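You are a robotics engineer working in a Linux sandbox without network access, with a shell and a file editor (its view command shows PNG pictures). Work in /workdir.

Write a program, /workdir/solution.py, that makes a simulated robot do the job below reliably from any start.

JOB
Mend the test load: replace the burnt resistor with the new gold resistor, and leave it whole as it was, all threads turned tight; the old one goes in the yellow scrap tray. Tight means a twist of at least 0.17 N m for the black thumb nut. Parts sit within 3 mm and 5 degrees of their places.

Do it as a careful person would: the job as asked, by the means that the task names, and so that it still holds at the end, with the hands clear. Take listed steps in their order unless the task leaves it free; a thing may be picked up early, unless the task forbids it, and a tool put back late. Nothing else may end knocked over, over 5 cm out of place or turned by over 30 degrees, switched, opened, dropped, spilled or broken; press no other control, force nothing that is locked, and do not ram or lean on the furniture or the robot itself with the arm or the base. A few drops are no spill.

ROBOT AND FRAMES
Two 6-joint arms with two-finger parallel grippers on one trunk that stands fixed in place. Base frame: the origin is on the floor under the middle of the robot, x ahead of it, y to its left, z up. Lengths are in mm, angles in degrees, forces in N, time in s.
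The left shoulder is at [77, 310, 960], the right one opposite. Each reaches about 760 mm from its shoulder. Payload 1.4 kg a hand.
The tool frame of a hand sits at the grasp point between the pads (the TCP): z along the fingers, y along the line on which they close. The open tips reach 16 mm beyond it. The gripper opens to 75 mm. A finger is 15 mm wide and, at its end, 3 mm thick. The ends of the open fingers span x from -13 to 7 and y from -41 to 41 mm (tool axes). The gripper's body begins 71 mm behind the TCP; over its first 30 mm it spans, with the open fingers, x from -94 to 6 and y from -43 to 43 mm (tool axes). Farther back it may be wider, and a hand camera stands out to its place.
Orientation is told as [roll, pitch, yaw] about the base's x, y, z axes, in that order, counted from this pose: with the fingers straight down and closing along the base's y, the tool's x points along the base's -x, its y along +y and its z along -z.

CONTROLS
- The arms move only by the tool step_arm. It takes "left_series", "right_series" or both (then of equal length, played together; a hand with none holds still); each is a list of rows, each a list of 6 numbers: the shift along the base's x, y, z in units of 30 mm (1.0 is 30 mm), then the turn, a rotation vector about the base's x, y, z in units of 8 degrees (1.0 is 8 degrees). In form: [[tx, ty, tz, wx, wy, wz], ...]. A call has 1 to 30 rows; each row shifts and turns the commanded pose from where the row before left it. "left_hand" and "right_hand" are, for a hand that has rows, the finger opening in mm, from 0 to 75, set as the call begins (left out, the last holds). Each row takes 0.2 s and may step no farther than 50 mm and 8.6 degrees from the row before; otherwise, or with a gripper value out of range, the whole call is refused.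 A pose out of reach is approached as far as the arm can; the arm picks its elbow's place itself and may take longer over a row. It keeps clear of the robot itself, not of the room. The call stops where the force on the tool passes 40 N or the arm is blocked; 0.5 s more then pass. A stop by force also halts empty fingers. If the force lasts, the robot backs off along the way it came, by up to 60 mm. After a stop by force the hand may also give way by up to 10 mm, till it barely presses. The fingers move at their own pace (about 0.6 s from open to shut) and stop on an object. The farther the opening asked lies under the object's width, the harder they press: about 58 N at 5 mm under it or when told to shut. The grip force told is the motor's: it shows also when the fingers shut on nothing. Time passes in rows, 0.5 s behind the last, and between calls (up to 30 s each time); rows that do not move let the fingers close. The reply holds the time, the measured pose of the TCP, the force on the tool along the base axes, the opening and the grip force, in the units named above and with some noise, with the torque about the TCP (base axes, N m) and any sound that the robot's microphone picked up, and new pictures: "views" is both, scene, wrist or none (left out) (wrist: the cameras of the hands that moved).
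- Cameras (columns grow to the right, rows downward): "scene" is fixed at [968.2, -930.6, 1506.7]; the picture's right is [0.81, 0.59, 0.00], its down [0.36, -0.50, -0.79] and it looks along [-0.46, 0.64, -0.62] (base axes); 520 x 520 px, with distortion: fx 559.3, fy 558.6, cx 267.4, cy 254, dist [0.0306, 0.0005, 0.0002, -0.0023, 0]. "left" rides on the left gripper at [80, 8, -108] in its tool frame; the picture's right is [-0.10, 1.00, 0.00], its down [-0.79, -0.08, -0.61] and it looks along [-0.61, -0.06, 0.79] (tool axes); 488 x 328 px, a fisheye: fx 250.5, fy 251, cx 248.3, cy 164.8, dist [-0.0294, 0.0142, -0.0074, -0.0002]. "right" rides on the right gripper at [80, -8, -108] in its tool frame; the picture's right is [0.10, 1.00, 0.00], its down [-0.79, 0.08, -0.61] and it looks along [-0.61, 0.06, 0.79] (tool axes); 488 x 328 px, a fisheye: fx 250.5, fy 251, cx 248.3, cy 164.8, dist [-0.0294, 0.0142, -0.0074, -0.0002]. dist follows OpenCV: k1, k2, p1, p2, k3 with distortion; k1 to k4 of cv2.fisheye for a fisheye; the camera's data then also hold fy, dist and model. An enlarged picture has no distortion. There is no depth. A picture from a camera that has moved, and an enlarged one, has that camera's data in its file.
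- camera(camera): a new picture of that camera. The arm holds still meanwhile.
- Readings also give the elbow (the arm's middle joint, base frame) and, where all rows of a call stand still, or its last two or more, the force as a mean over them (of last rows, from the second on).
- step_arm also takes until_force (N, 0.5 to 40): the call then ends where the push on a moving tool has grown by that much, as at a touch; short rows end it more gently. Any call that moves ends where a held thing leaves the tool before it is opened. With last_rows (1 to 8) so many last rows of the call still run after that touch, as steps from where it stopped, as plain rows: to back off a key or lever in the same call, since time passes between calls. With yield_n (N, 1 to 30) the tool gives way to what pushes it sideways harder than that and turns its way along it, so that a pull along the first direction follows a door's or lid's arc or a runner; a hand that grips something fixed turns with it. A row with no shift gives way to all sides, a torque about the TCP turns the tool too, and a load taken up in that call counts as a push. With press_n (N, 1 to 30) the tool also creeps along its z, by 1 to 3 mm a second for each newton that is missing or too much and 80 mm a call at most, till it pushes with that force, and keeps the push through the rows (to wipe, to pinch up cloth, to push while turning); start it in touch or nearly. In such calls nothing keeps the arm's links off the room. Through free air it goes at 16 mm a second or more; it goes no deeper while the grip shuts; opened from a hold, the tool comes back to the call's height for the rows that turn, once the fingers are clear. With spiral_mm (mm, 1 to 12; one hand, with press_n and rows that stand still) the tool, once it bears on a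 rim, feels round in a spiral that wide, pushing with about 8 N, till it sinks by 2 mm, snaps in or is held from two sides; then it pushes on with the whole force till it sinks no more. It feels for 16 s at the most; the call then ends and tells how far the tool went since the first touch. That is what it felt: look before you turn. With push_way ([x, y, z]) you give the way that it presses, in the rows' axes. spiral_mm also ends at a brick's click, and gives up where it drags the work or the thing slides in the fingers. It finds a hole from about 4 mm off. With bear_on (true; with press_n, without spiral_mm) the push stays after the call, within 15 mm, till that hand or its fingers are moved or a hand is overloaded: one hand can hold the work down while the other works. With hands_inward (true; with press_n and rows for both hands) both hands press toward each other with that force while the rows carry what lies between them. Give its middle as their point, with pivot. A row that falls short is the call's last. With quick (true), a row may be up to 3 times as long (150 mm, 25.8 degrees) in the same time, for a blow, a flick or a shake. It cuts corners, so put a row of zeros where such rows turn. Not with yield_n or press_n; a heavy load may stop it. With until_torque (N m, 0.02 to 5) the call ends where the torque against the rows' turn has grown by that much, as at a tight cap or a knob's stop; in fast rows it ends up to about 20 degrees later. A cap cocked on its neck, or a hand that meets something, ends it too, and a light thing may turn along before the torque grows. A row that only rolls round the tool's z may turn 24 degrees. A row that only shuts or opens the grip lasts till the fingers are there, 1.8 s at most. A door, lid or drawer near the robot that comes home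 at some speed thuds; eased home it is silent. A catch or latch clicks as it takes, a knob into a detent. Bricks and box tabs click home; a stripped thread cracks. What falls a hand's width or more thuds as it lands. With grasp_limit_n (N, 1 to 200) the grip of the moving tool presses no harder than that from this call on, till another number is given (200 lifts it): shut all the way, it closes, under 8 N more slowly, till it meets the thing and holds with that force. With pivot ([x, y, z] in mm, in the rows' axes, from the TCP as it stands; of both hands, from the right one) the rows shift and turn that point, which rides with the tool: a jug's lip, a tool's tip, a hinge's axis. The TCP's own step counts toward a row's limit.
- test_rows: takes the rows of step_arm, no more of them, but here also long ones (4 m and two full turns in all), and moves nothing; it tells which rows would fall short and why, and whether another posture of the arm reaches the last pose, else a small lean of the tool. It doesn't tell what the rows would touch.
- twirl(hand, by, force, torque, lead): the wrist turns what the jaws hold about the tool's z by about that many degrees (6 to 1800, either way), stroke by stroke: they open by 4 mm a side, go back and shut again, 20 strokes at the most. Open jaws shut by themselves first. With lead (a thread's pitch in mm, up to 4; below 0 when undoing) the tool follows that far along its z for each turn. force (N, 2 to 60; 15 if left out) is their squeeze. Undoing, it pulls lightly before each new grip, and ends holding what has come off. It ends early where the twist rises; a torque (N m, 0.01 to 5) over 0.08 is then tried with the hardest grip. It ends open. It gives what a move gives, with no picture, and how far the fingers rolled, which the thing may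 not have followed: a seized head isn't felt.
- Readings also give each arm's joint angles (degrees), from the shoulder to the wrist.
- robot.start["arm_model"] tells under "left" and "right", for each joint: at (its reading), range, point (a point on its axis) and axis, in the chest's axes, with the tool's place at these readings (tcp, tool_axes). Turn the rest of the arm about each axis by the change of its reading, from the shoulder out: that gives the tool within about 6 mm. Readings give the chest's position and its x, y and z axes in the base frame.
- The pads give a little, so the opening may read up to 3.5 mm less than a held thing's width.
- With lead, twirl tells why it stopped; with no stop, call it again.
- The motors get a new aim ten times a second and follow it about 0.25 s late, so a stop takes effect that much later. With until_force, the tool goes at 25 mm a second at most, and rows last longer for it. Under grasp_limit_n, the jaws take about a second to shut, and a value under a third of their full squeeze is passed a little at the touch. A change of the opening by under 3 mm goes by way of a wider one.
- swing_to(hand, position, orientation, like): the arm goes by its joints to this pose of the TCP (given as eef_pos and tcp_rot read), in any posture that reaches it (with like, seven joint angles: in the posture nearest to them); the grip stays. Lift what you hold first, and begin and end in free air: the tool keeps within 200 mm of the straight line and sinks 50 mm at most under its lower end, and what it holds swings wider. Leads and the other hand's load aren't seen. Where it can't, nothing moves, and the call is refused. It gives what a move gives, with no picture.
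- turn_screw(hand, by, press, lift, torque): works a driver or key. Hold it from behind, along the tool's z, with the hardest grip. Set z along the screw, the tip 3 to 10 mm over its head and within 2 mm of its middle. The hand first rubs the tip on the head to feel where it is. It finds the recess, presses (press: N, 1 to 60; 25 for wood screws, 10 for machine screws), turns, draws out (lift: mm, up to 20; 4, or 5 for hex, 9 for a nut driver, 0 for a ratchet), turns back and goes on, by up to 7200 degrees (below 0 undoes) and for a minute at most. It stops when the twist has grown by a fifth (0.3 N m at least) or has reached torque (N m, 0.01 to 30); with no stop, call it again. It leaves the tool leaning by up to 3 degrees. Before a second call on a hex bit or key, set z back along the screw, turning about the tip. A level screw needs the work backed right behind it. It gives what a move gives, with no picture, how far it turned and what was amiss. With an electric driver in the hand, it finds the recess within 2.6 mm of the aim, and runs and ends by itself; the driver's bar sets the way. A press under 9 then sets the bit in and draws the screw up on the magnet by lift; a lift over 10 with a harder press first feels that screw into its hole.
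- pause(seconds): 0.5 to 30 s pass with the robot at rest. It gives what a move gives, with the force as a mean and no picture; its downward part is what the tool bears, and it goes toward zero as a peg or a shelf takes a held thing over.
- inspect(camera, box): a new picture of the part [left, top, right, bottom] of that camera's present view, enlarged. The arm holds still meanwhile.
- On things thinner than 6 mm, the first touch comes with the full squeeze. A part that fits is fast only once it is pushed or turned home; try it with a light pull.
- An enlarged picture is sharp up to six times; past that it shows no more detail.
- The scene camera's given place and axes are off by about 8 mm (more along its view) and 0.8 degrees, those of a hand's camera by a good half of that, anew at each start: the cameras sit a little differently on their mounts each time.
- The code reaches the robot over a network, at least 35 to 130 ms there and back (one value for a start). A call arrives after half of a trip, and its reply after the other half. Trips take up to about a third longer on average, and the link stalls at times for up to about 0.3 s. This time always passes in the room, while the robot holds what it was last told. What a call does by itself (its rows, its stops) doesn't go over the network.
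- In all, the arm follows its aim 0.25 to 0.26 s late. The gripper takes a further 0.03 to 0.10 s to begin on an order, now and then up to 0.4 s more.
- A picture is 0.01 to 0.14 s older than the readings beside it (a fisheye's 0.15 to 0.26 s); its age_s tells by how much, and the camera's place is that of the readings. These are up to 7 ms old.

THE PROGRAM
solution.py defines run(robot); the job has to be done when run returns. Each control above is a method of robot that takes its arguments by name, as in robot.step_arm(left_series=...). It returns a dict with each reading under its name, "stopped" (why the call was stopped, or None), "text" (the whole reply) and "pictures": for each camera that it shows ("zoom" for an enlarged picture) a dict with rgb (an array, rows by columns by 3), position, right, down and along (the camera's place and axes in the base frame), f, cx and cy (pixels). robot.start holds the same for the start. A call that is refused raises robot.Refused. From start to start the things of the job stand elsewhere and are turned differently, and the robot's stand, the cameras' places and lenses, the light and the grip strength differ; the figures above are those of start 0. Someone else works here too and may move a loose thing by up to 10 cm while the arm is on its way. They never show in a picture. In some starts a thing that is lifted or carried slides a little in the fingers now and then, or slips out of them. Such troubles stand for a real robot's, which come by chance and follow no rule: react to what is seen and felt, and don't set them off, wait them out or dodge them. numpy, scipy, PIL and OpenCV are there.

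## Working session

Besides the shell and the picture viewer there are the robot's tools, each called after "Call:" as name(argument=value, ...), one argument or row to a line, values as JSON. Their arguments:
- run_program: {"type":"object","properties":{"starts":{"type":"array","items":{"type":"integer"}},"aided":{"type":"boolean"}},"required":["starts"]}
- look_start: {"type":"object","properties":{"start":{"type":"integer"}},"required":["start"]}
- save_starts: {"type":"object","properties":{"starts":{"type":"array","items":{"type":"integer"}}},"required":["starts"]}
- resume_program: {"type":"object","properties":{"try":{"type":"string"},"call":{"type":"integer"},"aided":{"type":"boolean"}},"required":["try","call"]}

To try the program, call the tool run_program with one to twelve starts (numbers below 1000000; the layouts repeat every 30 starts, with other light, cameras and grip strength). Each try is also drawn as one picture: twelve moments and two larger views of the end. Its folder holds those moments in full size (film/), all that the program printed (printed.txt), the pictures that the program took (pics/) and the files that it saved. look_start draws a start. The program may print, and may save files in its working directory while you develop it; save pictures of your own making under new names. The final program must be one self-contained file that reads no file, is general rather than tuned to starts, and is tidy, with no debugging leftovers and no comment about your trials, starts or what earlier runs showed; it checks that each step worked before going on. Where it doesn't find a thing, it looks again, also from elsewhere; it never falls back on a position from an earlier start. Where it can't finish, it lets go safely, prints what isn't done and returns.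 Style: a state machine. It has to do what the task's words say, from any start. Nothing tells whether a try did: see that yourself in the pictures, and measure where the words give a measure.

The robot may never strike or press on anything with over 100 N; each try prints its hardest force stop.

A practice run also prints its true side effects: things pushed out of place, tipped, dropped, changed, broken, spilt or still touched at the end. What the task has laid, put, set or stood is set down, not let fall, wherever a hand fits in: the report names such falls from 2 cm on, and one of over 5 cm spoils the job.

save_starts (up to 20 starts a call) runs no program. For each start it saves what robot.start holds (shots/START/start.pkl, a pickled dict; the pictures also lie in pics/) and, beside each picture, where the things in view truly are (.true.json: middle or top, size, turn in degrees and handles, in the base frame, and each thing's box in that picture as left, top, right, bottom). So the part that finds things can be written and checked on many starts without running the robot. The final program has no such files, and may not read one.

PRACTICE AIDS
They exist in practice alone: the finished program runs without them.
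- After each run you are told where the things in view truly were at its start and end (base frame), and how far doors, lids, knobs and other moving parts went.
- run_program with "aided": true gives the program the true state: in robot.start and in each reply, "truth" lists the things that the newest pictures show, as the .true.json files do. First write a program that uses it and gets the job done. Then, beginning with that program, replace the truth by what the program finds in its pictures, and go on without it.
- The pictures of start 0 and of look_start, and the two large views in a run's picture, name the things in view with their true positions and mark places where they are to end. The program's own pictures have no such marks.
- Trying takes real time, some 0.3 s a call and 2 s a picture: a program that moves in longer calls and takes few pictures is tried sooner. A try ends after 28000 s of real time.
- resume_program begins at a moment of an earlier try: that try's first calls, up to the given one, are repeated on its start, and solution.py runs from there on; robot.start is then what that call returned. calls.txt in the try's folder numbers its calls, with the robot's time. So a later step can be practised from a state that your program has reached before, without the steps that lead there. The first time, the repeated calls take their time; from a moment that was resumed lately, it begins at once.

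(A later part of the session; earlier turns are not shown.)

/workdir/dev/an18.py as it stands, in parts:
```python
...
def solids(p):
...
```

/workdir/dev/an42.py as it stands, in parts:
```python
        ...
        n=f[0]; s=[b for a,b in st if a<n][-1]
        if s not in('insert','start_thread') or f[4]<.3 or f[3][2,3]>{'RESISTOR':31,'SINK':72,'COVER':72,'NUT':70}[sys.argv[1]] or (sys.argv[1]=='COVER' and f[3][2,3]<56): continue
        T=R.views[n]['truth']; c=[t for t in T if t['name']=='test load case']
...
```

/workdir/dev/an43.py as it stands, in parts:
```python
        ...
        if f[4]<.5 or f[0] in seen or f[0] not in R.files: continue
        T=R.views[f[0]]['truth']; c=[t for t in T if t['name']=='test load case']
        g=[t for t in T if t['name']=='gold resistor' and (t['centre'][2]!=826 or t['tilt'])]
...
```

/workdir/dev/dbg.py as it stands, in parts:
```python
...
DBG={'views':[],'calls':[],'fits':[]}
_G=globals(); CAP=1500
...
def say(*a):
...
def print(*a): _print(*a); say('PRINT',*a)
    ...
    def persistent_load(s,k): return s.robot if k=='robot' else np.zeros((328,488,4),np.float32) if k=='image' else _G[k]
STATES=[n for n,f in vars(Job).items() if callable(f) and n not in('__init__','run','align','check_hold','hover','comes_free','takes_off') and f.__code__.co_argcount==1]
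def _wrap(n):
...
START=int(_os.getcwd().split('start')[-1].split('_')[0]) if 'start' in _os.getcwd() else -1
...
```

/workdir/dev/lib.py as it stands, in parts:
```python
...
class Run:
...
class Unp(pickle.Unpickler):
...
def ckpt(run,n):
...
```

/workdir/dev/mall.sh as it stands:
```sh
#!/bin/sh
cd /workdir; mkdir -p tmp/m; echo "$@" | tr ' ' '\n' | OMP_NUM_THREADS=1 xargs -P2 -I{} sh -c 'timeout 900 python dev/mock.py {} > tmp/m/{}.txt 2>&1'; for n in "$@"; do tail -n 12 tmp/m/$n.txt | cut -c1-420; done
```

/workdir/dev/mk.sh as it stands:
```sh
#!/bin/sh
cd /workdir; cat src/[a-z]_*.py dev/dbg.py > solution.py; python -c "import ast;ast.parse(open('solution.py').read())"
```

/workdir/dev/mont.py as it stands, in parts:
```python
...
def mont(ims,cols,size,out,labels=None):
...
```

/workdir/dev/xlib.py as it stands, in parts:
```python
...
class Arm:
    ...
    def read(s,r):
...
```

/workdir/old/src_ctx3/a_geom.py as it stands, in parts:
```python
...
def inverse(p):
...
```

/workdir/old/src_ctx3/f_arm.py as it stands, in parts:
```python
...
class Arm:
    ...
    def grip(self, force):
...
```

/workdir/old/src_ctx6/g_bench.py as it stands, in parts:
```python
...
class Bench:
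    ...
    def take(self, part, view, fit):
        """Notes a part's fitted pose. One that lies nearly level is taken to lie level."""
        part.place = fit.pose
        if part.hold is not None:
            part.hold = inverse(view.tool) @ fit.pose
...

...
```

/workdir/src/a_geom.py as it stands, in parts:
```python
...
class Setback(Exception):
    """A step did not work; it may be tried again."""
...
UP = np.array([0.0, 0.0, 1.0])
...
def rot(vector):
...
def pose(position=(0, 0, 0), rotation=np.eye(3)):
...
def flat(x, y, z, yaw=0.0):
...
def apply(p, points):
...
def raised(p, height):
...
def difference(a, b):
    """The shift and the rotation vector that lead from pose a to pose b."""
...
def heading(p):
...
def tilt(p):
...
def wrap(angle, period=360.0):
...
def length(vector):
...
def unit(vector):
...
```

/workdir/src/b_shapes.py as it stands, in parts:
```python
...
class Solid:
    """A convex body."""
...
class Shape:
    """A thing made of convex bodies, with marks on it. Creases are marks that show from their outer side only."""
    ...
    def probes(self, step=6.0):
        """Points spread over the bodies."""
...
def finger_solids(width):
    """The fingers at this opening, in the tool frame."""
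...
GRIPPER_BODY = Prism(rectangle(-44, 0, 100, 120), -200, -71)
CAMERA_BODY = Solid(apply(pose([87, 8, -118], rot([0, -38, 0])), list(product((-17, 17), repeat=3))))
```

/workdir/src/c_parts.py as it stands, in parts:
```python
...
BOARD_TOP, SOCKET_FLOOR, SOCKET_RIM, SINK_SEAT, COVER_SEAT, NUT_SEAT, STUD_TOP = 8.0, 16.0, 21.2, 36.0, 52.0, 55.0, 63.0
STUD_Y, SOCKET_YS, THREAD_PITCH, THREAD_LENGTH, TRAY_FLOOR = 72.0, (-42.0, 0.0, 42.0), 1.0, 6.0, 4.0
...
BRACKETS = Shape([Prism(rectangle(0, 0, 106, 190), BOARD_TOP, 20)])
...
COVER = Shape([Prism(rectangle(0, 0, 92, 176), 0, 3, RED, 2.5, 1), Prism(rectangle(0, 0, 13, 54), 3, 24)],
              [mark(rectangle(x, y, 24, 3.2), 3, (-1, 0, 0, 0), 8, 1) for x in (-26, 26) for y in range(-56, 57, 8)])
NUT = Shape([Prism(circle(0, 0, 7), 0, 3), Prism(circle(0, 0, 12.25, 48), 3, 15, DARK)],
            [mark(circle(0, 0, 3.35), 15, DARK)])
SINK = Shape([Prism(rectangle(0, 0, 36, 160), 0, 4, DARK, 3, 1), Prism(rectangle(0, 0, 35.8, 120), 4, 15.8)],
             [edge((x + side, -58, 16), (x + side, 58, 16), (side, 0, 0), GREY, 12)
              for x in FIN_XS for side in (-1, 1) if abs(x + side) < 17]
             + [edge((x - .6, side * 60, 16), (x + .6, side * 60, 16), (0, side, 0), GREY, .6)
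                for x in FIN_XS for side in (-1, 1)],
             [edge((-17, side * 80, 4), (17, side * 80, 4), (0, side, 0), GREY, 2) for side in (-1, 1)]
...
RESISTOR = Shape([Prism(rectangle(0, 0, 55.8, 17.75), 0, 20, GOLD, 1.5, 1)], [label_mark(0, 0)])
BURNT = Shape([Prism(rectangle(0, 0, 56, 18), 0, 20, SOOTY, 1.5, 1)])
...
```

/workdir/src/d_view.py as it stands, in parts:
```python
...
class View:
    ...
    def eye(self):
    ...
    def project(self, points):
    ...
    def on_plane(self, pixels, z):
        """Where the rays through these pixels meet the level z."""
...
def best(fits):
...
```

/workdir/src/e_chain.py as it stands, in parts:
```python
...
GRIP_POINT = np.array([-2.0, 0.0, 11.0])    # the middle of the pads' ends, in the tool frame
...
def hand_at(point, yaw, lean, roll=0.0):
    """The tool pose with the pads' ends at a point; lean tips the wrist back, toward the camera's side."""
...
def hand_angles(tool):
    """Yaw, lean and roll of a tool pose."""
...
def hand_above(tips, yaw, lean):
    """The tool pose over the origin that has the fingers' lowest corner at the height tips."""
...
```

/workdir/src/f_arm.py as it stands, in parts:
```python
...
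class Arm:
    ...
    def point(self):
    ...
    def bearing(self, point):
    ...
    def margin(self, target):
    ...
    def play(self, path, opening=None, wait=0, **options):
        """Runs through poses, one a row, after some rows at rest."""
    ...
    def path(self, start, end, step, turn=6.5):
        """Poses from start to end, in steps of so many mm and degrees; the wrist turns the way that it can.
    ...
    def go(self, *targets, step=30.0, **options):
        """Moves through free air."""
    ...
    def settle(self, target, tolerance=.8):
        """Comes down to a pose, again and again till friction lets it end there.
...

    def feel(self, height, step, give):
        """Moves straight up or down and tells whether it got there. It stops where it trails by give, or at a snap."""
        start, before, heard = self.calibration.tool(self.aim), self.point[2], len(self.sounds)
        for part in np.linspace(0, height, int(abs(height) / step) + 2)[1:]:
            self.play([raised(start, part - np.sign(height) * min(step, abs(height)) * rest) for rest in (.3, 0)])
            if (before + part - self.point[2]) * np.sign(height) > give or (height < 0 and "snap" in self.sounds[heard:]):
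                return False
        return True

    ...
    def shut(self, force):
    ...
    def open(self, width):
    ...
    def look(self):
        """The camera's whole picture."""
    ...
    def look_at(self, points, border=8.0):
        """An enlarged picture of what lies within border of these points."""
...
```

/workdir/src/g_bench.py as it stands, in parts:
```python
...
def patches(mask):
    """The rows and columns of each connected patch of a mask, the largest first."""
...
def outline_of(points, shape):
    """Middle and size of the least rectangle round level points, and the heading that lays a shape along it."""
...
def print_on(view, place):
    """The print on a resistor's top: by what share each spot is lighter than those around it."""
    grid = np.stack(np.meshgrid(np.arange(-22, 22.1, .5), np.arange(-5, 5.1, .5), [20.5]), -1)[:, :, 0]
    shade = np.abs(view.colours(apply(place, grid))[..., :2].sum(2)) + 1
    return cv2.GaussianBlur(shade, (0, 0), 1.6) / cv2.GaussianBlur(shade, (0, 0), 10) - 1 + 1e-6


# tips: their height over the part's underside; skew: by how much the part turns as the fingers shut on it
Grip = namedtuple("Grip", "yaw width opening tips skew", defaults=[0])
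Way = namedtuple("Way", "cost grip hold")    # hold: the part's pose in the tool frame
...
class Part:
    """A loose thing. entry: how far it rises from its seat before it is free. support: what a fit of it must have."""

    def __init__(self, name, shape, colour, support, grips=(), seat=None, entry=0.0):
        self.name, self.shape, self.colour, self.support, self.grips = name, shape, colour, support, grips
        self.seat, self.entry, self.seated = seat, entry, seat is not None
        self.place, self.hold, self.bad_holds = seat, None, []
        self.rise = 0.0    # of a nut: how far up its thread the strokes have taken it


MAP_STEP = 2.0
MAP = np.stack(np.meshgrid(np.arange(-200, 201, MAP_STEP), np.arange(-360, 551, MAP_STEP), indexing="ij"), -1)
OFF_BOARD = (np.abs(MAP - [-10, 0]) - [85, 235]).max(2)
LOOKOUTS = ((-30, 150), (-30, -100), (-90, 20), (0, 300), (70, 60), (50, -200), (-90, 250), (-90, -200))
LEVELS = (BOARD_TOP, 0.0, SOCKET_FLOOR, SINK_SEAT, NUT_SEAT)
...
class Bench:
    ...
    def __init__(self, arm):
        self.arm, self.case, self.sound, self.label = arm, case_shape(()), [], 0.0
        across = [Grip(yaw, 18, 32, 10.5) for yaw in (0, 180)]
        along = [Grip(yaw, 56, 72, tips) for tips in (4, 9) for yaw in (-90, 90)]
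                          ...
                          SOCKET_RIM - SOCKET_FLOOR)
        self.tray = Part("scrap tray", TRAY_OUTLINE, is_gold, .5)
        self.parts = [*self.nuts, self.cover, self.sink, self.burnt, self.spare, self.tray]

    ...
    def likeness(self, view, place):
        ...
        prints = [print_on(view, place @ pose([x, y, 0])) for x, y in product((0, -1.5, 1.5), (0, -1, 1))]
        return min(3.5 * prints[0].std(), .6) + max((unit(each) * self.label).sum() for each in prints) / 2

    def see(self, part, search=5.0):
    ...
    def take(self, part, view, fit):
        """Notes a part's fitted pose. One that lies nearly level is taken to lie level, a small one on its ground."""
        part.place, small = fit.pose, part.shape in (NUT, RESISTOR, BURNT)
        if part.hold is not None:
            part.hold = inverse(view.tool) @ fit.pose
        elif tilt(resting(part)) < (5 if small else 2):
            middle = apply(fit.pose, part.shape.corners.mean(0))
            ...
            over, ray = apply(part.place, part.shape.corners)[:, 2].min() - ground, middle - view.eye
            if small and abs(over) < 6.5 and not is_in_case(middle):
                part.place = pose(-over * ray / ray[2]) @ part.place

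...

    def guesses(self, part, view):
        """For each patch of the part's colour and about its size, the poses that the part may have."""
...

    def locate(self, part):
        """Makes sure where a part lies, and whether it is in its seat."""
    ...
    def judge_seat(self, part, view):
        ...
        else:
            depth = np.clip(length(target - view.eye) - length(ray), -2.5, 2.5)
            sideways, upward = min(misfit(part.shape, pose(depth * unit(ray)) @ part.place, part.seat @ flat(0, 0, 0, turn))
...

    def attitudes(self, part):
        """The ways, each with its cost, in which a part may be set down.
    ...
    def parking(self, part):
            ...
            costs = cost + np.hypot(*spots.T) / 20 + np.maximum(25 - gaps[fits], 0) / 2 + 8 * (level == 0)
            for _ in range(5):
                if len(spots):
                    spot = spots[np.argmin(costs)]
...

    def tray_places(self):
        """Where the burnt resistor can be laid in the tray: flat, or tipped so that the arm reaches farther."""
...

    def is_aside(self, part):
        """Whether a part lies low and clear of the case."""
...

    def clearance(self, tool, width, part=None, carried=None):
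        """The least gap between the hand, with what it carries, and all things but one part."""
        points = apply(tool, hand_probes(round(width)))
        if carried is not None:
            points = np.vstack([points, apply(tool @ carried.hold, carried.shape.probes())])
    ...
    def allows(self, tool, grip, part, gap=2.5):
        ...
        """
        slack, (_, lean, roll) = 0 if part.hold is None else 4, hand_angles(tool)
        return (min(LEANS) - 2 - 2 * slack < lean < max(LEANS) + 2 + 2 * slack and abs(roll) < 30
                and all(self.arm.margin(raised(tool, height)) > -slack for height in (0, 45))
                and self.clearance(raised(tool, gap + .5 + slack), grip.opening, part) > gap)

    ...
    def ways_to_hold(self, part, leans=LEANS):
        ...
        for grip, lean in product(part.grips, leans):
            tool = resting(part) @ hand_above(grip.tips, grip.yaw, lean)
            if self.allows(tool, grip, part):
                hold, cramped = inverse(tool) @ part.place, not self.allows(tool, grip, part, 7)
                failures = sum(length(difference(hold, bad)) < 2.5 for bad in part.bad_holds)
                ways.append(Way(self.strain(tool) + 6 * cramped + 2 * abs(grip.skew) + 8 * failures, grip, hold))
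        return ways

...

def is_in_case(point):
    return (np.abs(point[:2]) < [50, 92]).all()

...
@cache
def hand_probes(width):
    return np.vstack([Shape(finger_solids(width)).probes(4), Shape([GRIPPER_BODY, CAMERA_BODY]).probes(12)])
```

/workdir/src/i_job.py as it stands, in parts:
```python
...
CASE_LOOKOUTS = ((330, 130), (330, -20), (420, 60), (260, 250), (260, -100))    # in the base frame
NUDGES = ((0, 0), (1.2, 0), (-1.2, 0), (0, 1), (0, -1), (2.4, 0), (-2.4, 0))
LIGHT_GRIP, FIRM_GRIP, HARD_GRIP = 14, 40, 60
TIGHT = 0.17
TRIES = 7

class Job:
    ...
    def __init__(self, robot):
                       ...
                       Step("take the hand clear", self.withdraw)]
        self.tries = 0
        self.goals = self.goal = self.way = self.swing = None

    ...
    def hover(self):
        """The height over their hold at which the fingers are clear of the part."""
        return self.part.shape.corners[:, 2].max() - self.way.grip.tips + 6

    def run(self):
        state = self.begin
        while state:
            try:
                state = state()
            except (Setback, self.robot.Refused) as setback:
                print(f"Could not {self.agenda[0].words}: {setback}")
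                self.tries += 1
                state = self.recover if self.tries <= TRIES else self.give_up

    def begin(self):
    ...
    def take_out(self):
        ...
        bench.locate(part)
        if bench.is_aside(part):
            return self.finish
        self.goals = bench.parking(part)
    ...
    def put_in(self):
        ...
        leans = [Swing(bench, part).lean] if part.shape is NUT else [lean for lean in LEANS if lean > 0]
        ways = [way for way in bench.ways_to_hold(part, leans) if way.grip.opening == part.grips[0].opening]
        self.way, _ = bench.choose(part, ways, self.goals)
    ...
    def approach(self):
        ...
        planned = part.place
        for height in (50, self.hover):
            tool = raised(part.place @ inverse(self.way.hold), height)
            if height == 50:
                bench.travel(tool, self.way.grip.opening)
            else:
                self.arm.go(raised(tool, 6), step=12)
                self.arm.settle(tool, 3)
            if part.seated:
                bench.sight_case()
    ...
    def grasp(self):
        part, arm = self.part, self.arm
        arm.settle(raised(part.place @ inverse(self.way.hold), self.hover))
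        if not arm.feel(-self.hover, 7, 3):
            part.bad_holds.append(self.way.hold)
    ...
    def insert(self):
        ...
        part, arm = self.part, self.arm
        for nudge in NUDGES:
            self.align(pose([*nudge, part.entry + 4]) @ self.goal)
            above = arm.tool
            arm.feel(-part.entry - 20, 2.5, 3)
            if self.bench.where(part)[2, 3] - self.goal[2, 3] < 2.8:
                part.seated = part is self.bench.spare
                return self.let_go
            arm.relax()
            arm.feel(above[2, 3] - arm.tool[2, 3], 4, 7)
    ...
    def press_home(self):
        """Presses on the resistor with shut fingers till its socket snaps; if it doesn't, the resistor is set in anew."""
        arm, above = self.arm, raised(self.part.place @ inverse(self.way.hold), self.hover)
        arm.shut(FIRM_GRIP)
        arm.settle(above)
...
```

```bash
cd /workdir; cp -r src old/src_ctx10; python - <<'E'
import re
def sub(f,a,b,n=1):
    s=open(f).read(); assert s.count(a)>=1,(f,a); assert n==0 or s.count(a)==n,(f,a,s.count(a)); open(f,'w').write(s.replace(a,b))
g='src/g_bench.py'
sub(g,'''    """The print on a resistor's top: by what share each spot is lighter than those around it."""''','''    """The print on a resistor's top: by what share each spot is lighter than those before and behind it."""''')
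sub(g,'''    shade = np.abs(view.colours(apply(place, grid))[..., :2].sum(2)) + 1
    return cv2.GaussianBlur(shade, (0, 0), 1.6) / cv2.GaussianBlur(shade, (0, 0), 10) - 1 + 1e-6
''','''    shade = cv2.GaussianBlur(np.abs(view.colours(apply(place, grid))[..., :2].sum(2)) + 1, (0, 0), 1.6)
    return shade / cv2.GaussianBlur(shade, (61, 1), 10) - 1 + 1e-6
''')
sub(g,'''# tips: their height over the part's underside; skew: by how much the part turns as the fingers shut on it
Grip = namedtuple("Grip", "yaw width opening tips skew", defaults=[0])''','''# tips: their height over the part's underside; shift: how far from its middle they take it;
# skew: by how much it turns as they shut on it
Grip = namedtuple("Grip", "yaw width opening tips cost shift skew", defaults=[0, 0, 0])''')
sub(g,'''    """A loose thing. entry: how far it rises from its seat before it is free. support: what a fit of it must have."""

    def __init__(self, name, shape, colour, support, grips=(), seat=None, entry=0.0):
        self.name, self.shape, self.colour, self.support, self.grips = name, shape, colour, support, grips
        self.seat, self.entry, self.seated = seat, entry, seat is not None
''','''    """A loose thing.

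    support: what a fit of it must have. aside: about where it is to be set down for a while.
    entry: how far it rises from its seat before it is free.
    """

    def __init__(self, name, shape, colour, support, grips=(), aside=None, entry=0.0, seat=None):
        self.name, self.shape, self.colour, self.support, self.grips = name, shape, colour, support, grips
        self.aside, self.entry, self.seat, self.seated = aside, entry, seat, seat is not None
        self.size = np.sort(np.ptp(shape.corners, axis=0)[:2])
        self.small = self.size[1] < 100
''')
sub(g,'''(-90, 250), (-90, -200))''','''(-90, 250), (-90, -200), (0, 440))''')
s=open(g).read(); a=s.index("        across = [Grip("); b=s.index("        self.tray = Part(")
s=s[:a]+'''        round_about = [Grip(yaw, 24, 44, 3.5) for yaw in range(0, 360, 30)]
        by_handle = [Grip(yaw, 56, 72, 7.5) for yaw in (0, 180)] + [Grip(yaw, 13, 32, 7.5, 20) for yaw in (-90, 90)]
        by_fins = [Grip(yaw, 36, 54, 3.5) for yaw in (-90, 90)]
        by_fins += [Grip(yaw, 36, 48, 8, 20, shift) for yaw, shift in product((-90, 90), (0, -30, 30))]
        by_body = [Grip(yaw, 18, 32, 10.5) for yaw in (0, 180)]
        by_body += [Grip(yaw, 56, 72, tips) for yaw, tips in product((-90, 90), (4, 9))]
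        by_body += [Grip(yaw, 18, 28, 13, 20, shift) for yaw, shift in product((0, 180), (0, -16, 16))]
        by_body += [Grip(yaw + skew, 18, 42, 10.5, 2 * abs(skew), 0, skew)
                    for yaw, skew in product((0, 180), (-30, -20, 20, 30))]
        self.nuts = [Part(f"{name} thumb nut", NUT, is_dark, .4, round_about, (0, 100), STUD_TOP - NUT_SEAT,
                          flat(0, side * STUD_Y, NUT_SEAT)) for name, side in (("left", 1), ("right", -1))]
        self.cover = Part("cover", COVER, is_red, .6, by_handle, (0, 415), STUD_TOP - COVER_SEAT, flat(0, 0, COVER_SEAT))
        self.sink = Part("heat sink", SINK, is_dark, .25, by_fins, (0, 280), STUD_TOP - SINK_SEAT, flat(0, 0, SINK_SEAT))
        self.burnt = Part("burnt resistor", BURNT, is_dark, .3, by_body, (-20, 190), SOCKET_RIM - SOCKET_FLOOR)
        self.spare = Part("new resistor", RESISTOR, is_gold, .45, by_body, (-20, 190), SOCKET_RIM - SOCKET_FLOOR)
'''+s[b:]
open(g,'w').write(s)
sub(g,'''        return min(3.5 * prints[0].std(), .6) + max((unit(each) * self.label).sum() for each in prints) / 2
''','''        contrast = np.median(np.abs(prints[0]))
        return contrast + (contrast > .075) * (1 + max((unit(each) * self.label).sum() for each in prints) / 2)
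''')
sub(g,'''        part.place, small = fit.pose, part.shape in (NUT, RESISTOR, BURNT)
''','''        part.place = fit.pose
''')
sub(g,"< (5 if small else 2)","< (5 if part.small else 2)")
sub(g,"if small and abs(over)","if part.small and abs(over)")
s=open(g).read(); a=s.index("    def guesses("); b=s.index("    def locate(")
s=s[:a]+'''    def look_alikes(self, part):
        """The shapes and poses of known things whose colour a part may be taken for, or run together with."""
        if part in (self.cover, self.sink):
            return []
        things = [(other.shape, other.place) for other in self.parts
                  if other is not part and other.place is not None and other.colour is part.colour]
        if part.colour is is_gold:
            return things + [(RESISTOR, place) for place in self.sound]
        return things + [(Shape(COVER.solids[part.shape is NUT:]), self.cover.place)]

    def guesses(self, part, view):
        """For each patch of the part's colour and about its size, the poses that the part may have."""
        half, found = part.shape.corners[:, 2].max() / 2, []
        colours, seen = self.ground(view, BOARD_TOP + half, self.look_alikes(part))
        mask = (part.colour(*colours) & seen).astype(np.uint8)
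        for patch in patches(cv2.morphologyEx(mask, cv2.MORPH_OPEN if part.shape is NUT else cv2.MORPH_CLOSE, None)):
            middle, extent, yaw = outline_of(MAP[tuple(patch.T)], part.shape)
            if (extent > .6 * part.size).all() and (extent < 1.25 * part.size + 25).all():
                pixel = view.project(np.r_[middle, BOARD_TOP + half])
                spots = [view.on_plane(pixel, level + half)[0] - half * UP for level in LEVELS]
                places = [flat(*spot, yaw) for spot in spots if spot[2] < 10 or is_in_case(spot, part.size[1] / 3)]
                found.append((np.abs(np.log(extent / (part.size + 4))).sum(), places))
        return [places for _, places in sorted(found, key=lambda item: item[0])[:4]]

    def best_fit(self, part, view, places):
        """A part's best fit near some level poses or, if none is good, leaning on something near them."""
        fit = best(self.fitted(part, view, place, 10, 12) for place in places)
        if fit.support > .8:
            return fit
        rough = [view.fit(part.shape, place, [25, 25, 40, 25, 25, 15], self.others(part), reach=part.size[1] / share)
                 for place, share in product(places, (4.5, 8))]
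        return best([fit, *(self.fitted(part, view, each.pose, 5, 12) for each in rough)])

    def find(self, part, first=LOOKOUTS[0]):
        """Looks for a part afresh: where it last was or else at a first spot, and then all over the bench."""
        first = first if part.place is None else part.place[:2, 3]
        part.place, part.seated = None, False
        for spot in [first, *sorted(LOOKOUTS, key=lambda spot: length(np.subtract(first, spot)))]:
            self.look_down_on(spot)
            for places in self.guesses(part, self.arm.look()):
                view = self.arm.look_at(np.vstack([apply(place, part.shape.corners) for place in places]), 20)
                fit = self.best_fit(part, view, places)
                if fit.support > part.support and fit.count > 20:
                    self.take(part, view, fit)
                    return self.judge_seat(part, view)
        raise Setback(f"the {part.name} is not to be found")

'''+s[b:]
a=s.index("    def attitudes("); b=s.index("    def tray_places(")
s=s[:a]+'''    def attitudes(self, part, yaw):
        """The ways, each with its cost, in which a part may be set down with this heading.

        The new resistor is to come nearer to the way it goes in. It may be let go on an edge, so that it tips over
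        onto a face. If that is a side, its label best faces away from the case, where the hand can roll it on.
        """
        if part is not self.spare:
            return [Goal(0, flat(0, 0, 0, yaw))]
        goals = []
        for face, tip in product((0, 90, -90, 180), (0, -20, 20, -30, 30)):
            place = rolled(flat(0, 0, 0, yaw), face + tip)
            turned = abs(wrap(yaw - 180 * (face == 90)))
            goals.append(Goal(abs(face) + tip ** 2 / 50 + (turned / 10 + 20 * (turned > 60)) / (3 if tip else 1),
                              raised(place, -apply(place, part.shape.corners)[:, 2].min())))
        return goals

    def parking(self, part):
        """Free places where a part can be set down."""
        self.look_down_on((-45, min(part.aside[1], 260)), 190, square=True)
        free, goals = self.free_ground(self.arm.look()), []
        open_ground = (np.abs(MAP) > BRACKETS.corners.max(0)[:2]).any(2).astype(np.uint8)
        for other in self.parts:
            if other is not part and other.place is not None and not other.seated:
                cv2.fillConvexPoly(open_ground, footprint(apply(other.place, other.shape.corners)[:, :2] - MAP[0, 0]), 0)
        room = cv2.distanceTransform(open_ground, cv2.DIST_L2, 5) * MAP_STEP - 22 * (part is self.spare)
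        for yaw, (level, bare) in product(range(0, 360, 20 if part is self.spare else 30), free.items()):
            outline = footprint(apply(flat(0, 0, 0, yaw), part.shape.corners)[:, :2] + 55 * MAP_STEP)
            gaps = cv2.erode(room * bare, cv2.fillConvexPoly(np.zeros((111, 111), np.uint8), outline, 1), borderValue=0)
            fits = (gaps > 8) & ((OFF_BOARD < -18) | (level == 0))
            spots, attitudes = MAP[fits], self.attitudes(part, yaw)
            costs = np.hypot(*(spots - part.aside).T) / 10 + np.maximum(25 - gaps[fits], 0) / 2
            for _ in range(4):
                if len(spots):
                    spot = spots[np.argmin(costs)]
                    goals += [Goal(costs.min() + cost, pose([*spot, level]) @ place) for cost, place in attitudes]
                    apart = np.hypot(*(spots - spot).T) > 25
                    spots, costs = spots[apart], costs[apart]
        return goals

'''+s[b:]
a=s.index("    def is_aside("); b=s.index("    def clearance(")
s=s[:a]+s[b:]
open(g,'w').write(s)
sub(g,"length(ray), -2.5, 2.5)","length(ray), -8, 2.5)")
sub(g,'''        slack, (_, lean, roll) = 0 if part.hold is None else 4, hand_angles(tool)
        return (min(LEANS) - 2 - 2 * slack < lean < max(LEANS) + 2 + 2 * slack and abs(roll) < 30
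                and all(self.arm.margin(raised(tool, height)) > -slack for height in (0, 45))
''','''        slack, (yaw, lean, roll) = 0 if part.hold is None else 4, hand_angles(tool)
        return (min(LEANS) - 2 - 2 * slack < lean < max(LEANS) + 2 + 2 * slack and abs(roll) < 30
                and abs(wrap(yaw - self.arm.bearing(tool[:3, 3]))) < 135
                and all(self.arm.margin(raised(tool, height)) > -slack - height / 15 for height in (0, 45))
''')
sub(g,'''            tool = resting(part) @ hand_above(grip.tips, grip.yaw, lean)
            if self.allows(tool, grip, part):
                hold, cramped = inverse(tool) @ part.place, not self.allows(tool, grip, part, 7)
                failures = sum(length(difference(hold, bad)) < 2.5 for bad in part.bad_holds)
                ways.append(Way(self.strain(tool) + 6 * cramped + 2 * abs(grip.skew) + 8 * failures, grip, hold))
''','''            tool = resting(part) @ flat(0, 0, 0, grip.yaw) @ pose([grip.shift, 0, 0]) @ hand_above(grip.tips, 0, lean)
            if self.allows(tool, grip, part, .5):
                hold = inverse(tool) @ part.place
                cramp = sum(cost for gap, cost in ((2.5, 50), (7, 6)) if not self.allows(tool, grip, part, gap))
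                failures = sum(length(difference(hold, bad)) < 9 for bad in part.bad_holds)
                ways.append(Way(grip.cost + self.strain(tool) + cramp + 15 * failures, grip, hold))
''')
sub(g,'''def is_in_case(point):
    return (np.abs(point[:2]) < [50, 92]).all()''','''def is_in_case(point, border=0.0):
    return (np.abs(point[:2]) - border < [50, 92]).all()''')

f='src/f_arm.py'
sub(f,'''    def feel(self, height, step, give):
        """Moves straight up or down and tells whether it got there. It stops where it trails by give, or at a snap."""
        start, before, heard = self.calibration.tool(self.aim), self.point[2], len(self.sounds)
        for part in np.linspace(0, height, int(abs(height) / step) + 2)[1:]:
            self.play([raised(start, part - np.sign(height) * min(step, abs(height)) * rest) for rest in (.3, 0)])
            if (before + part - self.point[2]) * np.sign(height) > give or (height < 0 and "snap" in self.sounds[heard:]):
                return False
''','''    def feel(self, height, step, give, up=UP):
        """Moves straight up or down and tells whether it got there. It stops where it trails by give, or at a snap."""
        start, before, heard = self.calibration.tool(self.aim), self.point, len(self.sounds)
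        way, distance = np.sign(height) * up, abs(height)
        for part in np.linspace(0, distance, int(distance / step) + 2)[1:]:
            self.play([pose((part - min(step, distance) * rest) * way) @ start for rest in (.3, 0)])
            if part - (self.point - before) @ way > give or (height < 0 and "snap" in self.sounds[heard:]):
                return False
''')

j='src/i_job.py'
sub(j,"NUDGES = ((0, 0), (1.2, 0), (-1.2, 0), (0, 1), (0, -1), (2.4, 0), (-2.4, 0))","NUDGES = ((0, 0), (1.5, 0), (-1.5, 0), (0, 1), (0, -1), (3, 0), (-3, 0))    # along and across the camera's view")
sub(j,"TRIES = 7","TRIES = 10")
sub(j,'''        return self.part.shape.corners[:, 2].max() - self.way.grip.tips + 6
''','''        return self.part.shape.corners[:, 2].max() - self.way.grip.tips + 6

    @property
    def poised(self):
        """The tool pose from which the fingers come down on the part."""
        return pose(self.hover * resting(self.part)[:3, 2]) @ self.part.place @ inverse(self.way.hold)

    def nudged(self, place):
        """A pose, and then others a little beside it."""
        turn = rot([0, 0, hand_angles(self.arm.tool)[0]])
        return [pose(turn @ [*nudge, 0]) @ place for nudge in NUDGES]
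''')
sub(j,'''        self.tries = 0
        return self.begin if''','''        self.tries, self.goal = 0, None
        return self.begin if''')
sub(j,"        if bench.is_aside(part):\n","        if self.goal is not None and length((part.place - self.goal)[:3, 3]) < 30 and tilt(part.place) < 10:\n")
sub(j,'''        ways = [way for way in bench.ways_to_hold(part, leans) if way.grip.opening == part.grips[0].opening]''','''        ways = [way for way in bench.ways_to_hold(part, leans) if way.grip.opening == part.grips[0].opening and way.cost < 50]''')
sub(j,'''        for height in (50, self.hover):
            tool = raised(part.place @ inverse(self.way.hold), height)
            if height == 50:
                bench.travel(tool, self.way.grip.opening)
            else:
                self.arm.go(raised(tool, 6), step=12)
                self.arm.settle(tool, 3)
''','''        for near in (False, True):
            if near:
                self.arm.go(raised(self.poised, 6), step=12)
                self.arm.settle(self.poised, 3)
            else:
                bench.travel(raised(self.poised, 50 - self.hover), self.way.grip.opening)
''')
sub(j,'''        arm.settle(raised(part.place @ inverse(self.way.hold), self.hover))
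        if not arm.feel(-self.hover, 7, 3):''','''        arm.settle(self.poised)
        if not arm.feel(-self.hover, 7, 3, resting(part)[:3, 2]):''')
sub(j,'''        for nudge in NUDGES:
            self.align(pose([*nudge, part.entry + 4]) @ self.goal)
            above = arm.tool
            arm.feel(-part.entry - 20, 2.5, 3)
            if self.bench.where(part)[2, 3] - self.goal[2, 3] < 2.8:
                part.seated = part is self.bench.spare
                return self.let_go
''','''        snaps = part is self.bench.spare
        for attempt, target in enumerate(self.nudged(raised(self.goal, part.entry + 4))):
            self.align(target)
            above = arm.tool
            arm.feel(-part.entry - 20, 2.5, 3)
            gap = self.bench.where(part)[2, 3] - self.goal[2, 3]
            if (arm.snapped or gap < 1.2 + attempt / 4) if snaps else gap < 2.8:
                part.seated = snaps
                return self.let_go
''')
sub(j,"        arm, above = self.arm, raised(self.part.place @ inverse(self.way.hold), self.hover)\n","        arm, above = self.arm, self.poised\n")
sub(j,'''        for nudge in NUDGES:
            self.align(pose([*nudge, top]) @ nut.seat)
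''','''        for target in self.nudged(raised(nut.seat, top)):
            self.align(target)
''')
E
sed -i "s/'comes_free','takes_off')/'comes_free','takes_off','poised')/" dev/dbg.py; time dev/mall.sh 0 8 16 18
```

```text
The test load is mended.
0 calls 710 pics 163 t 977 cpu 23 set() (np.float64(3.2), 'cover', 33) spare [-0.   0.2 16. ] 0 nuts [np.float64(-0.08), np.float64(-0.09)]
    left >[  0 132]-60/[-10  22] right>[-50 132]-30/[-33  29] cover>[  0 414]0/[ 0 22] heat >[-84 332]180/[90 22] burnt>[   0 -175]-45/[-45  40] new r>[0 0]0/[ 0 29] heat >[0 0]0/[-90  22] cover>[0 0]0/[ 0 22] left >[ 0 72]-60/[-30  22] swing160 right>[  0 -72]-45/[-45  29] swing80
Could not take out the heat sink: there is no way to take hold of the heat sink
Could not take out the heat sink: there is no way to take hold of the heat sink
Could not take out the heat sink: there is no way to take hold of the heat sink
Could not take out the heat sink: there is no way to take hold of the heat sink
Could not take out the heat sink: there is no way to take hold of the heat sink
Could not take out the heat sink: there is no way to take hold of the heat sink
Could not take out the heat sink: there is no way to take hold of the heat sink
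Could not take out the heat sink: there is no way to take hold of the heat sink
Not done: take out the heat sink; read the labels; put the burnt resistor in the scrap tray; fit the new resistor; fit the heat sink; fit the cover; fit the left thumb nut; fit the right thumb nut; take the hand clear
8 calls 314 pics 87 t 465 cpu 28 {'table'} (np.float64(-1.3), 'cover', 81) spare [-60.2 167.9   8. ] -20 nuts [np.float64(6.0), np.float64(6.0)]
    new r>[-20 180]180/[ 0 22] new r>[-60 168]-20/[70 56] left >[  0 132]-90/[-12  22] right>[ 50 132]-60/[-2 22] cover>[ -2 414]30/[30 22]
The test load is mended.
16 calls 696 pics 165 t 953 cpu 29 set() (np.float64(3.1), 'board', 461) spare [-0.2  0.  16. ] 0 nuts [np.float64(-0.08), np.float64(-0.09)]
    left >[  0 132]-60/[10 22] right>[ 50 132]-30/[ 4 22] cover>[ -2 414]30/[30 22] heat >[-10 270]90/[ 0 22] burnt>[   0 -175]-30/[-30  29] new r>[-20 198]0/[ 6 41] new r>[0 0]0/[ 0 22] heat >[0 0]0/[-90  22] cover>[0 0]0/[ 0 22] left >[ 0 72]-75/[-15  22] swing160 right>[  0 -72]-60/[-30  22] swing120
The test load is mended.
18 calls 772 pics 183 t 1052 cpu 49 set() (np.float64(-0.3), 'board', 50) spare [-0.1  0.2 16. ] 0 nuts [np.float64(-0.08), np.float64(-0.08)]
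    new r>[ -8 165]0/[-90 -24] left >[  0 126]-60/[ 4 22] right>[ 50 132]-30/[-21  22] cover>[ -2 414]30/[30 22] heat >[-12 270]90/[ 0 22] burnt>[   0 -175]-45/[-45  36] new r>[-20 194]0/[90 22] new r>[0 0]0/[ 0 22] heat >[0 0]0/[-90  22] cover>[0 0]0/[ 0 22] left >[ 0 72]-15/[-15  22] swing160 right>[  0 -72]-60/[-30  29] swing100
real	1m17.464s
user	2m7.114s
sys	0m1.507s
```

```bash
cd /workdir; cat > dev/ed.py <<'E'
def sub(f,a,b,n=1):
    f={'a':'src/a_geom.py','b':'src/b_shapes.py','c':'src/c_parts.py','d':'src/d_view.py','e':'src/e_chain.py','f':'src/f_arm.py','g':'src/g_bench.py','h':'src/h_swing.py','i':'src/i_job.py'}.get(f,f)
    s=open(f).read(); assert s.count(a)>=1,(f,a); assert n==0 or s.count(a)==n,(f,a,s.count(a)); open(f,'w').write(s.replace(a,b))
def block(f,a,b,new):
    f={'a':'src/a_geom.py','b':'src/b_shapes.py','c':'src/c_parts.py','d':'src/d_view.py','e':'src/e_chain.py','f':'src/f_arm.py','g':'src/g_bench.py','h':'src/h_swing.py','i':'src/i_job.py'}.get(f,f)
    s=open(f).read(); assert s.count(a)==1,(a,s.count(a)); i=s.index(a); j=s.index(b,i) if b else len(s); open(f,'w').write(s[:i]+new+s[j:])
E
PYTHONPATH=dev python - <<'E'
from ed import *
sub('g','''    def clearance(self, tool, width, part=None, carried=None):
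        """The least gap between the hand, with what it carries, and all things but one part."""
        points = apply(tool, hand_probes(round(width)))
''','''    def clearance(self, tool, width, part=None, carried=None, lift=0.0):
        """The least gap between the hand, with what it carries, and all things but one part; the fingers count as lifted."""
        points = np.vstack([apply(raised(tool, lift), finger_probes(round(width))), apply(tool, WRIST.probes(12))])
''')
sub('g','''min(LEANS) - 2 - 2 * slack < lean < max(LEANS) + 2 + 2 * slack''','''min(LEANS) - 2 - slack < lean < max(LEANS) + 2 + slack''')
sub('g','''self.clearance(raised(tool, gap + .5 + slack), grip.opening, part) > gap)''','''self.clearance(tool, grip.opening, part, lift=gap + .5 + slack) > gap)''')
sub('g','''def hand_probes(width):
    return np.vstack([Shape(finger_solids(width)).probes(4), Shape([GRIPPER_BODY, CAMERA_BODY]).probes(12)])''','''def finger_probes(width):
    return Shape(finger_solids(width)).probes(4)''')
sub('c','''CAMERA_BODY = Solid(apply(pose([87, 8, -118], rot([0, -38, 0])), list(product((-17, 17), repeat=3))))
''','''CAMERA_BODY = Solid(apply(pose([87, 8, -118], rot([0, -38, 0])), list(product((-17, 17), repeat=3))))
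WRIST = Shape([GRIPPER_BODY, CAMERA_BODY])
''') if 'CAMERA_BODY = ' in open('src/c_parts.py').read() else sub('b','''CAMERA_BODY = Solid(apply(pose([87, 8, -118], rot([0, -38, 0])), list(product((-17, 17), repeat=3))))
''','''CAMERA_BODY = Solid(apply(pose([87, 8, -118], rot([0, -38, 0])), list(product((-17, 17), repeat=3))))
WRIST = Shape([GRIPPER_BODY, CAMERA_BODY])
''')
sub('g',"np.arange(-360, 551, MAP_STEP)","np.arange(-360, 601, MAP_STEP)")
sub('g',"range(0, 360, 20 if part is self.spare else 30)","range(0, 360, 20 if part.small else 90)")
sub('g',"            for _ in range(4):\n","            for _ in range(5):\n")
sub('g',"(spots - spot).T) > 25","(spots - spot).T) > 32")
E
cat >> dev/lib.py <<'E'
def hand_probes(w): return np.vstack([finger_probes(w),WRIST.probes(12)])
E
time dev/mall.sh 8 18 0 16 | cut -c1-330
```

```text
The test load is mended.
8 calls 713 pics 167 t 1008 cpu 40 set() (np.float64(2.8), 'board', 62) spare [-0.1  0.  16. ] 0 nuts [np.float64(-0.08), np.float64(-0.08)]
    new r>[-20 180]180/[ 0 22] new r>[-61 168]-60/[30 36] left >[  0 132]-80/[-3 22] right>[ 50 132]-60/[-2 22] cover>[  0 414]0/[ 0 22] heat >[-84 332]180/[90 22] burnt>[   0 -175]-45/[-45  22] new r>[0 0]0/[ 0 22] heat >[0 0]0/[-90  22] cover>[0 0]0/[ 0 22] left >[ 0 72]-105/[-15  22] swing180 right>[  0 -72]-90/[-30  22] swin
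The test load is mended.
18 calls 770 pics 183 t 1050 cpu 53 set() (np.float64(-0.3), 'board', 50) spare [-0.   0.1 16. ] 0 nuts [np.float64(-0.08), np.float64(-0.08)]
    new r>[-53 185]-20/[-110  -24] left >[  0 132]-80/[-16  22] right>[-50 132]-20/[-11  22] cover>[  0 414]0/[ 0 22] heat >[-12 280]90/[ 0 22] burnt>[   0 -175]-45/[-45  36] new r>[  4 206]0/[-90  22] new r>[0 0]0/[ 0 22] heat >[0 0]0/[-90  22] cover>[0 0]0/[ 0 22] left >[ 0 72]-75/[-15  22] swing160 right>[  0 -72]-30/[-30  29
The test load is mended.
0 calls 708 pics 163 t 974 cpu 25 set() (np.float64(3.2), 'cover', 33) spare [-0.   0.2 16. ] 0 nuts [np.float64(-0.08), np.float64(-0.09)]
    left >[  0 132]-80/[-30  22] right>[ 50 132]-20/[-23  29] cover>[  0 414]0/[ 0 22] heat >[-84 332]180/[90 22] burnt>[   0 -175]-45/[-45  40] new r>[0 0]0/[ 0 29] heat >[0 0]0/[-90  22] cover>[0 0]0/[ 0 22] left >[ 0 72]-90/[-30  22] swing160 right>[  0 -72]-45/[-45  29] swing80
The test load is mended.
16 calls 696 pics 165 t 955 cpu 26 set() (np.float64(3.1), 'board', 460) spare [-0.2  0.1 16.1] 0 nuts [np.float64(-0.08), np.float64(-0.09)]
    left >[  0 132]-80/[-10  22] right>[-50 132]-40/[-6 22] cover>[  0 414]0/[ 0 22] heat >[-10 280]90/[ 0 22] burnt>[   0 -175]-30/[-30  29] new r>[-20 200]0/[ 6 41] new r>[0 0]0/[ 0 22] heat >[0 0]0/[-90  22] cover>[0 0]0/[ 0 22] left >[ 0 72]-105/[-15  22] swing160 right>[  0 -72]-60/[-30  22] swing120
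real	1m19.790s
user	2m22.437s
sys	0m1.444s
```

```bash
cd /workdir; cat > dev/an47.py <<'E'
import sys; sys.path.insert(0,'/workdir/dev')
from lib import *
ims=[]
for s in (0,1,8,13,16,24):
    R=Run(f'015_start{s}'); 
    n=max(int(os.path.basename(f)[:4]) for f in glob.glob(R.d+'/ckpt/*_plan_hold.pkl') if Unp(open(f,'rb')).load().agenda[0].words=='take out the heat sink')
    job=ckpt(f'015_start{s}',n); v=R.view(n); b=job.bench
    fr=b.free_ground(v); col,seen=b.ground(v,0.)
    im=np.clip(np.dstack(col[::-1])*1.5,0,255); im[~seen]*=.3
    im[fr[0.]]=im[fr[0.]]*.7+[0,60,0]; im[fr[8.]]=im[fr[8.]]*.7+[60,0,60]
    ims.append(im[::-1,::-1].astype(np.uint8)); print(s,n,v.eye.round())
mont(ims,2,(720,300),'tmp/a.jpg')
E
python dev/an47.py
```

```text
0 267 [-213.  250.  282.]
1 231 [-200.  251.  293.]
8 261 [-200.  247.  302.]
13 227 [-206.  247.  276.]
16 239 [-209.  243.  284.]
24 247 [-190.  247.  296.]
```

View /workdir/tmp/a.jpg

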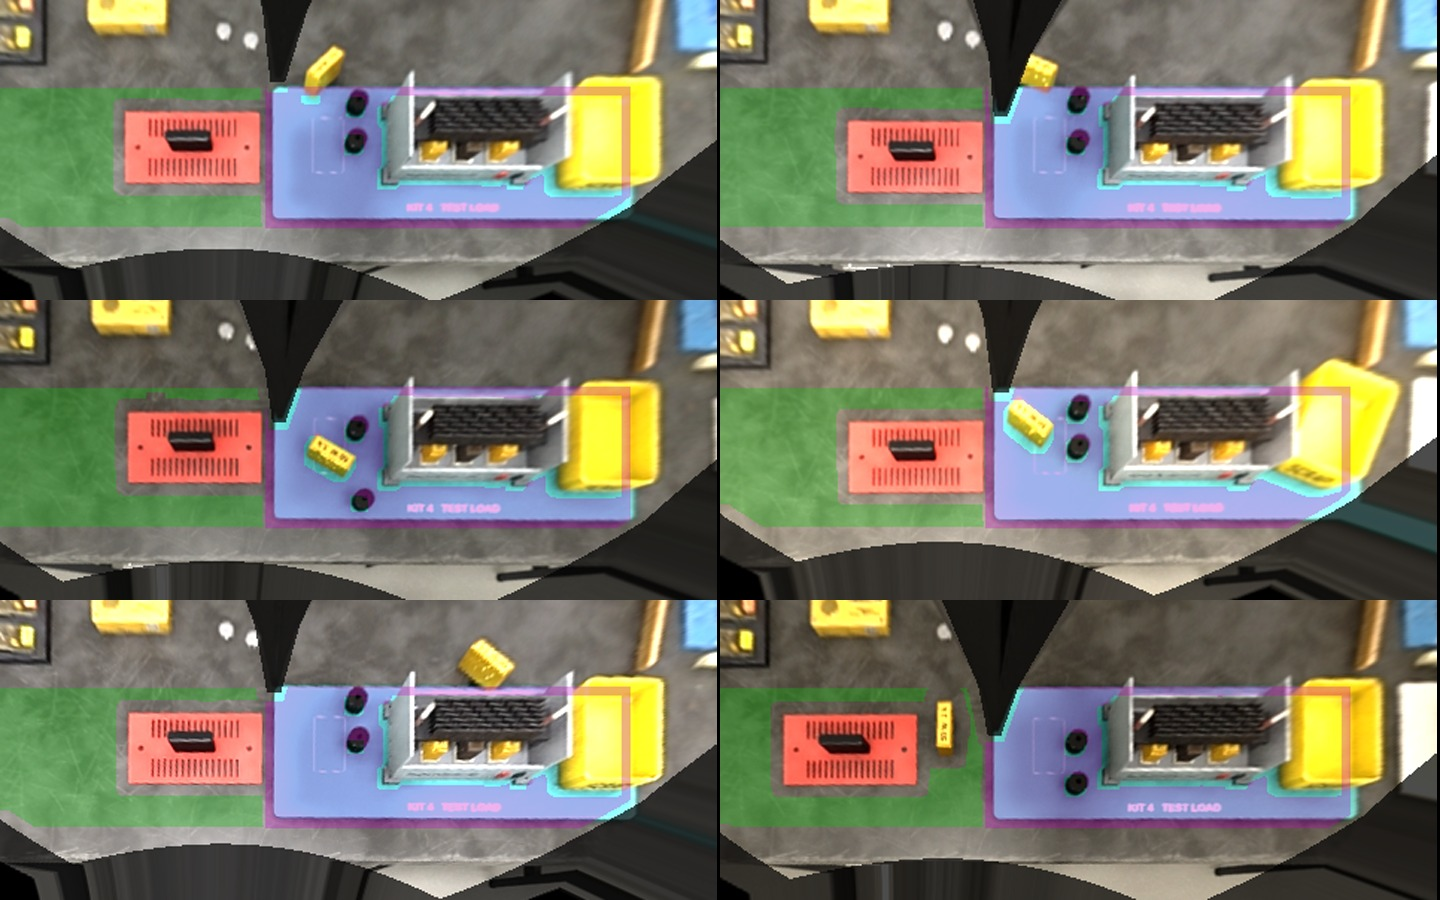

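```bash
cd /workdir; PYTHONPATH=dev python - <<'E'
from ed import *
sub('g',"min(part.aside[1], 260)","min(part.aside[1] - 75, 240)")
E
cat > dev/drops.py <<'E'
# forced drops: DROPS = {step words prefix: count}
_rng=np.random.default_rng(START+SEED)
_travel=Bench.travel; _run=Job.run
def _jr(self): _G['JOB']=self; _run(self)
Job.run=_jr
def _tr(self,target,opening=None):
    job=JOB; part=job.part; arm=self.arm; who=_sys._getframe(1).f_code.co_name
    key=next((k for k in DROPS if job.agenda[0].words.startswith(k) and DROPS[k]>0),None)
    if key is None or part is None or part.hold is None or who not in('carry','start_thread') or length((target-arm.tool)[:2,3])<45: return _travel(self,target,opening)
    if part is self.spare and key.startswith('fit') and length((job.goal-part.seat)[:3,3])>1 and _rng.random()<.85: return _travel(self,target,opening)
    if part.shape is NUT and DBG.get('rolling') and _rng.random()<.85: return _travel(self,target,opening)
    DROPS[key]-=1; job.tries=0
    play=arm.play
    def p(path,opening=None,wait=0,**k):
        del arm.play
        xy=np.array([apply(t,GRIP_POINT)[:2] for t in path]); s=np.hypot(*(xy-xy[0]).T); f=_rng.uniform(.1,.97); k0=max(1,int(np.argmax(s>=f*s.max())))
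        if k0>1: arm.play(path[:k0-1])
        y,l,r=hand_angles(path[k0-1]); big=25 if part.small else 6; t=hand_at(apply(path[k0-1],GRIP_POINT),y,np.clip(l+_rng.uniform(-big,big*.6),-10,46),r+_rng.uniform(-big,big)*.4)
        if _rng.random()<.6 and arm.margin(t)>-5: arm.go(t)
        say('DROP',part.name,'from',self.where(part)[:3,3],'tilt',tilt(self.where(part)))
        rest=[pose(apply(q,GRIP_POINT)-arm.point)@arm.tool for q in path[k0:k0+3]]
        rest=[raised(q,max(0,arm.tool[2,3]-q[2,3])) for q in rest]
        try: arm.play(rest+[arm.tool]*(not rest),min(arm.width+16,75))
        except Setback: arm.open(min(arm.width+16,75))
        arm.go(arm.above(arm.tool,35)); arm.shut(40)
        raise Setback('forced drop')
    arm.play=p
    try: _travel(self,target,opening)
    finally: arm.__dict__.pop('play',None)
Bench.travel=_tr
_find=Bench.find
def _fi(self,part,*a):
    key={'lef':'nut','rig':'nut','cov':'cover','hea':'sink','bur':'burnt','new':'gold','scr':'yellow'}[part.name[:3]]
    try: _find(self,part,*a)
    finally:
        T=DBG.get('truth') or []; c=[t['centre'] for t in T if t['name']=='test load case'] or [DBG.get('case',[0,0,0])]; DBG['case']=c[0]
        say('FOUND',part.name,None if part.place is None else (apply(part.place,part.shape.corners.mean(0)).round(1),round(heading(part.place)),round(tilt(part.place))),'TRUE',[(np.subtract(t['centre'],[c[0][0],c[0][1],800]).tolist(),t['yaw'],t['tilt']) for t in T if key in t['name'] and 'centre' in t and t['centre'][2]!=826])
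Bench.find=_fi
E
cat > dev/extra.py <<'E'
SEED=0
DROPS={0:{'take off the left':4,'take off the right':8},5:{'take off the left':2,'take off the right':8},14:{'take off the left':1,'fit the left':4,'fit the right':6},
       6:{'take off the cover':5,'take out the heat':5,'put the burnt':3},3:{'take out the heat':6,'put the burnt':6},22:{'put the burnt':8,'fit the new':5},
       10:{'fit the new':10},28:{'fit the new':10},29:{'fit the heat':6,'fit the cover':6},2:{'take off the cover':3,'fit the new':3,'fit the heat':3,'fit the cover':3},
       16:{'fit the heat':2,'fit the cover':2,'fit the right':3},18:{'fit the new':2,'fit the cover':3}}.get(START,{})
exec(open('/workdir/dev/drops.py').read())
E
dev/mk.sh; time dev/mall.sh 8 0 24 4 | cut -c1-330
```

```text
The test load is mended.
8 calls 709 pics 167 t 995 cpu 48 set() (np.float64(2.8), 'board', 61) spare [ 0.   0.1 16. ] 0 nuts [np.float64(-0.08), np.float64(-0.08)]
    new r>[-20 180]180/[ 0 22] new r>[-52 163]-40/[50 36] left >[ 10 132]-80/[-2 22] right>[ 56 128]-60/[-2 22] cover>[  0 414]0/[ 0 22] heat >[  0 280]90/[ 0 22] burnt>[   0 -175]-45/[-45  22] new r>[0 0]0/[ 0 22] heat >[0 0]0/[-90  22] cover>[0 0]0/[ 0 22] left >[ 0 72]-105/[-15  22] swing180 right>[  0 -72]-90/[-30  22] swing
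The test load is mended.
0 calls 705 pics 163 t 961 cpu 29 set() (np.float64(3.2), 'cover', 33) spare [-0.   0.2 16. ] 0 nuts [np.float64(-0.08), np.float64(-0.09)]
    left >[  0 132]-80/[-30  22] right>[ 50 132]-20/[-23  29] cover>[  0 414]0/[ 0 22] heat >[  0 280]90/[ 0 22] burnt>[   0 -175]-45/[-45  40] new r>[0 0]0/[ 0 29] heat >[0 0]0/[-90  22] cover>[0 0]0/[ 0 22] left >[ 0 72]-90/[-30  22] swing160 right>[  0 -72]-45/[-45  29] swing80
The test load is mended.
24 calls 710 pics 163 t 976 cpu 30 set() (np.float64(3.2), 'cover', 33) spare [-0.   0.1 16. ] 0 nuts [np.float64(-0.08), np.float64(-0.09)]
    left >[  0 132]-80/[-30  22] right>[ 50 132]-20/[-23  29] cover>[  0 420]0/[ 0 22] heat >[-84 334]180/[90 22] burnt>[   0 -175]-45/[-45  40] new r>[0 0]0/[ 0 22] heat >[0 0]0/[-90  22] cover>[0 0]0/[ 0 22] left >[ 0 72]-90/[-30  22] swing160 right>[  0 -72]-45/[-45  29] swing80
The test load is mended.
4 calls 691 pics 162 t 955 cpu 35 set() (np.float64(3.1), 'board', 455) spare [-0.2 -0.  16.1] 0 nuts [np.float64(-0.08), np.float64(-0.09)]
    left >[  0 132]-80/[-10  22] right>[-50 132]-40/[-6 22] cover>[  0 414]0/[ 0 22] heat >[  0 280]90/[ 0 22] burnt>[   0 -175]-30/[-30  29] new r>[-20 200]0/[-90  22] new r>[0 0]0/[ 0 22] heat >[0 0]0/[-90  22] cover>[0 0]0/[ 0 22] left >[ 0 72]-105/[-15  22] swing160 right>[  0 -72]-60/[-30  22] swing120
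real	1m24.414s
user	2m18.627s
sys	0m1.497s
```

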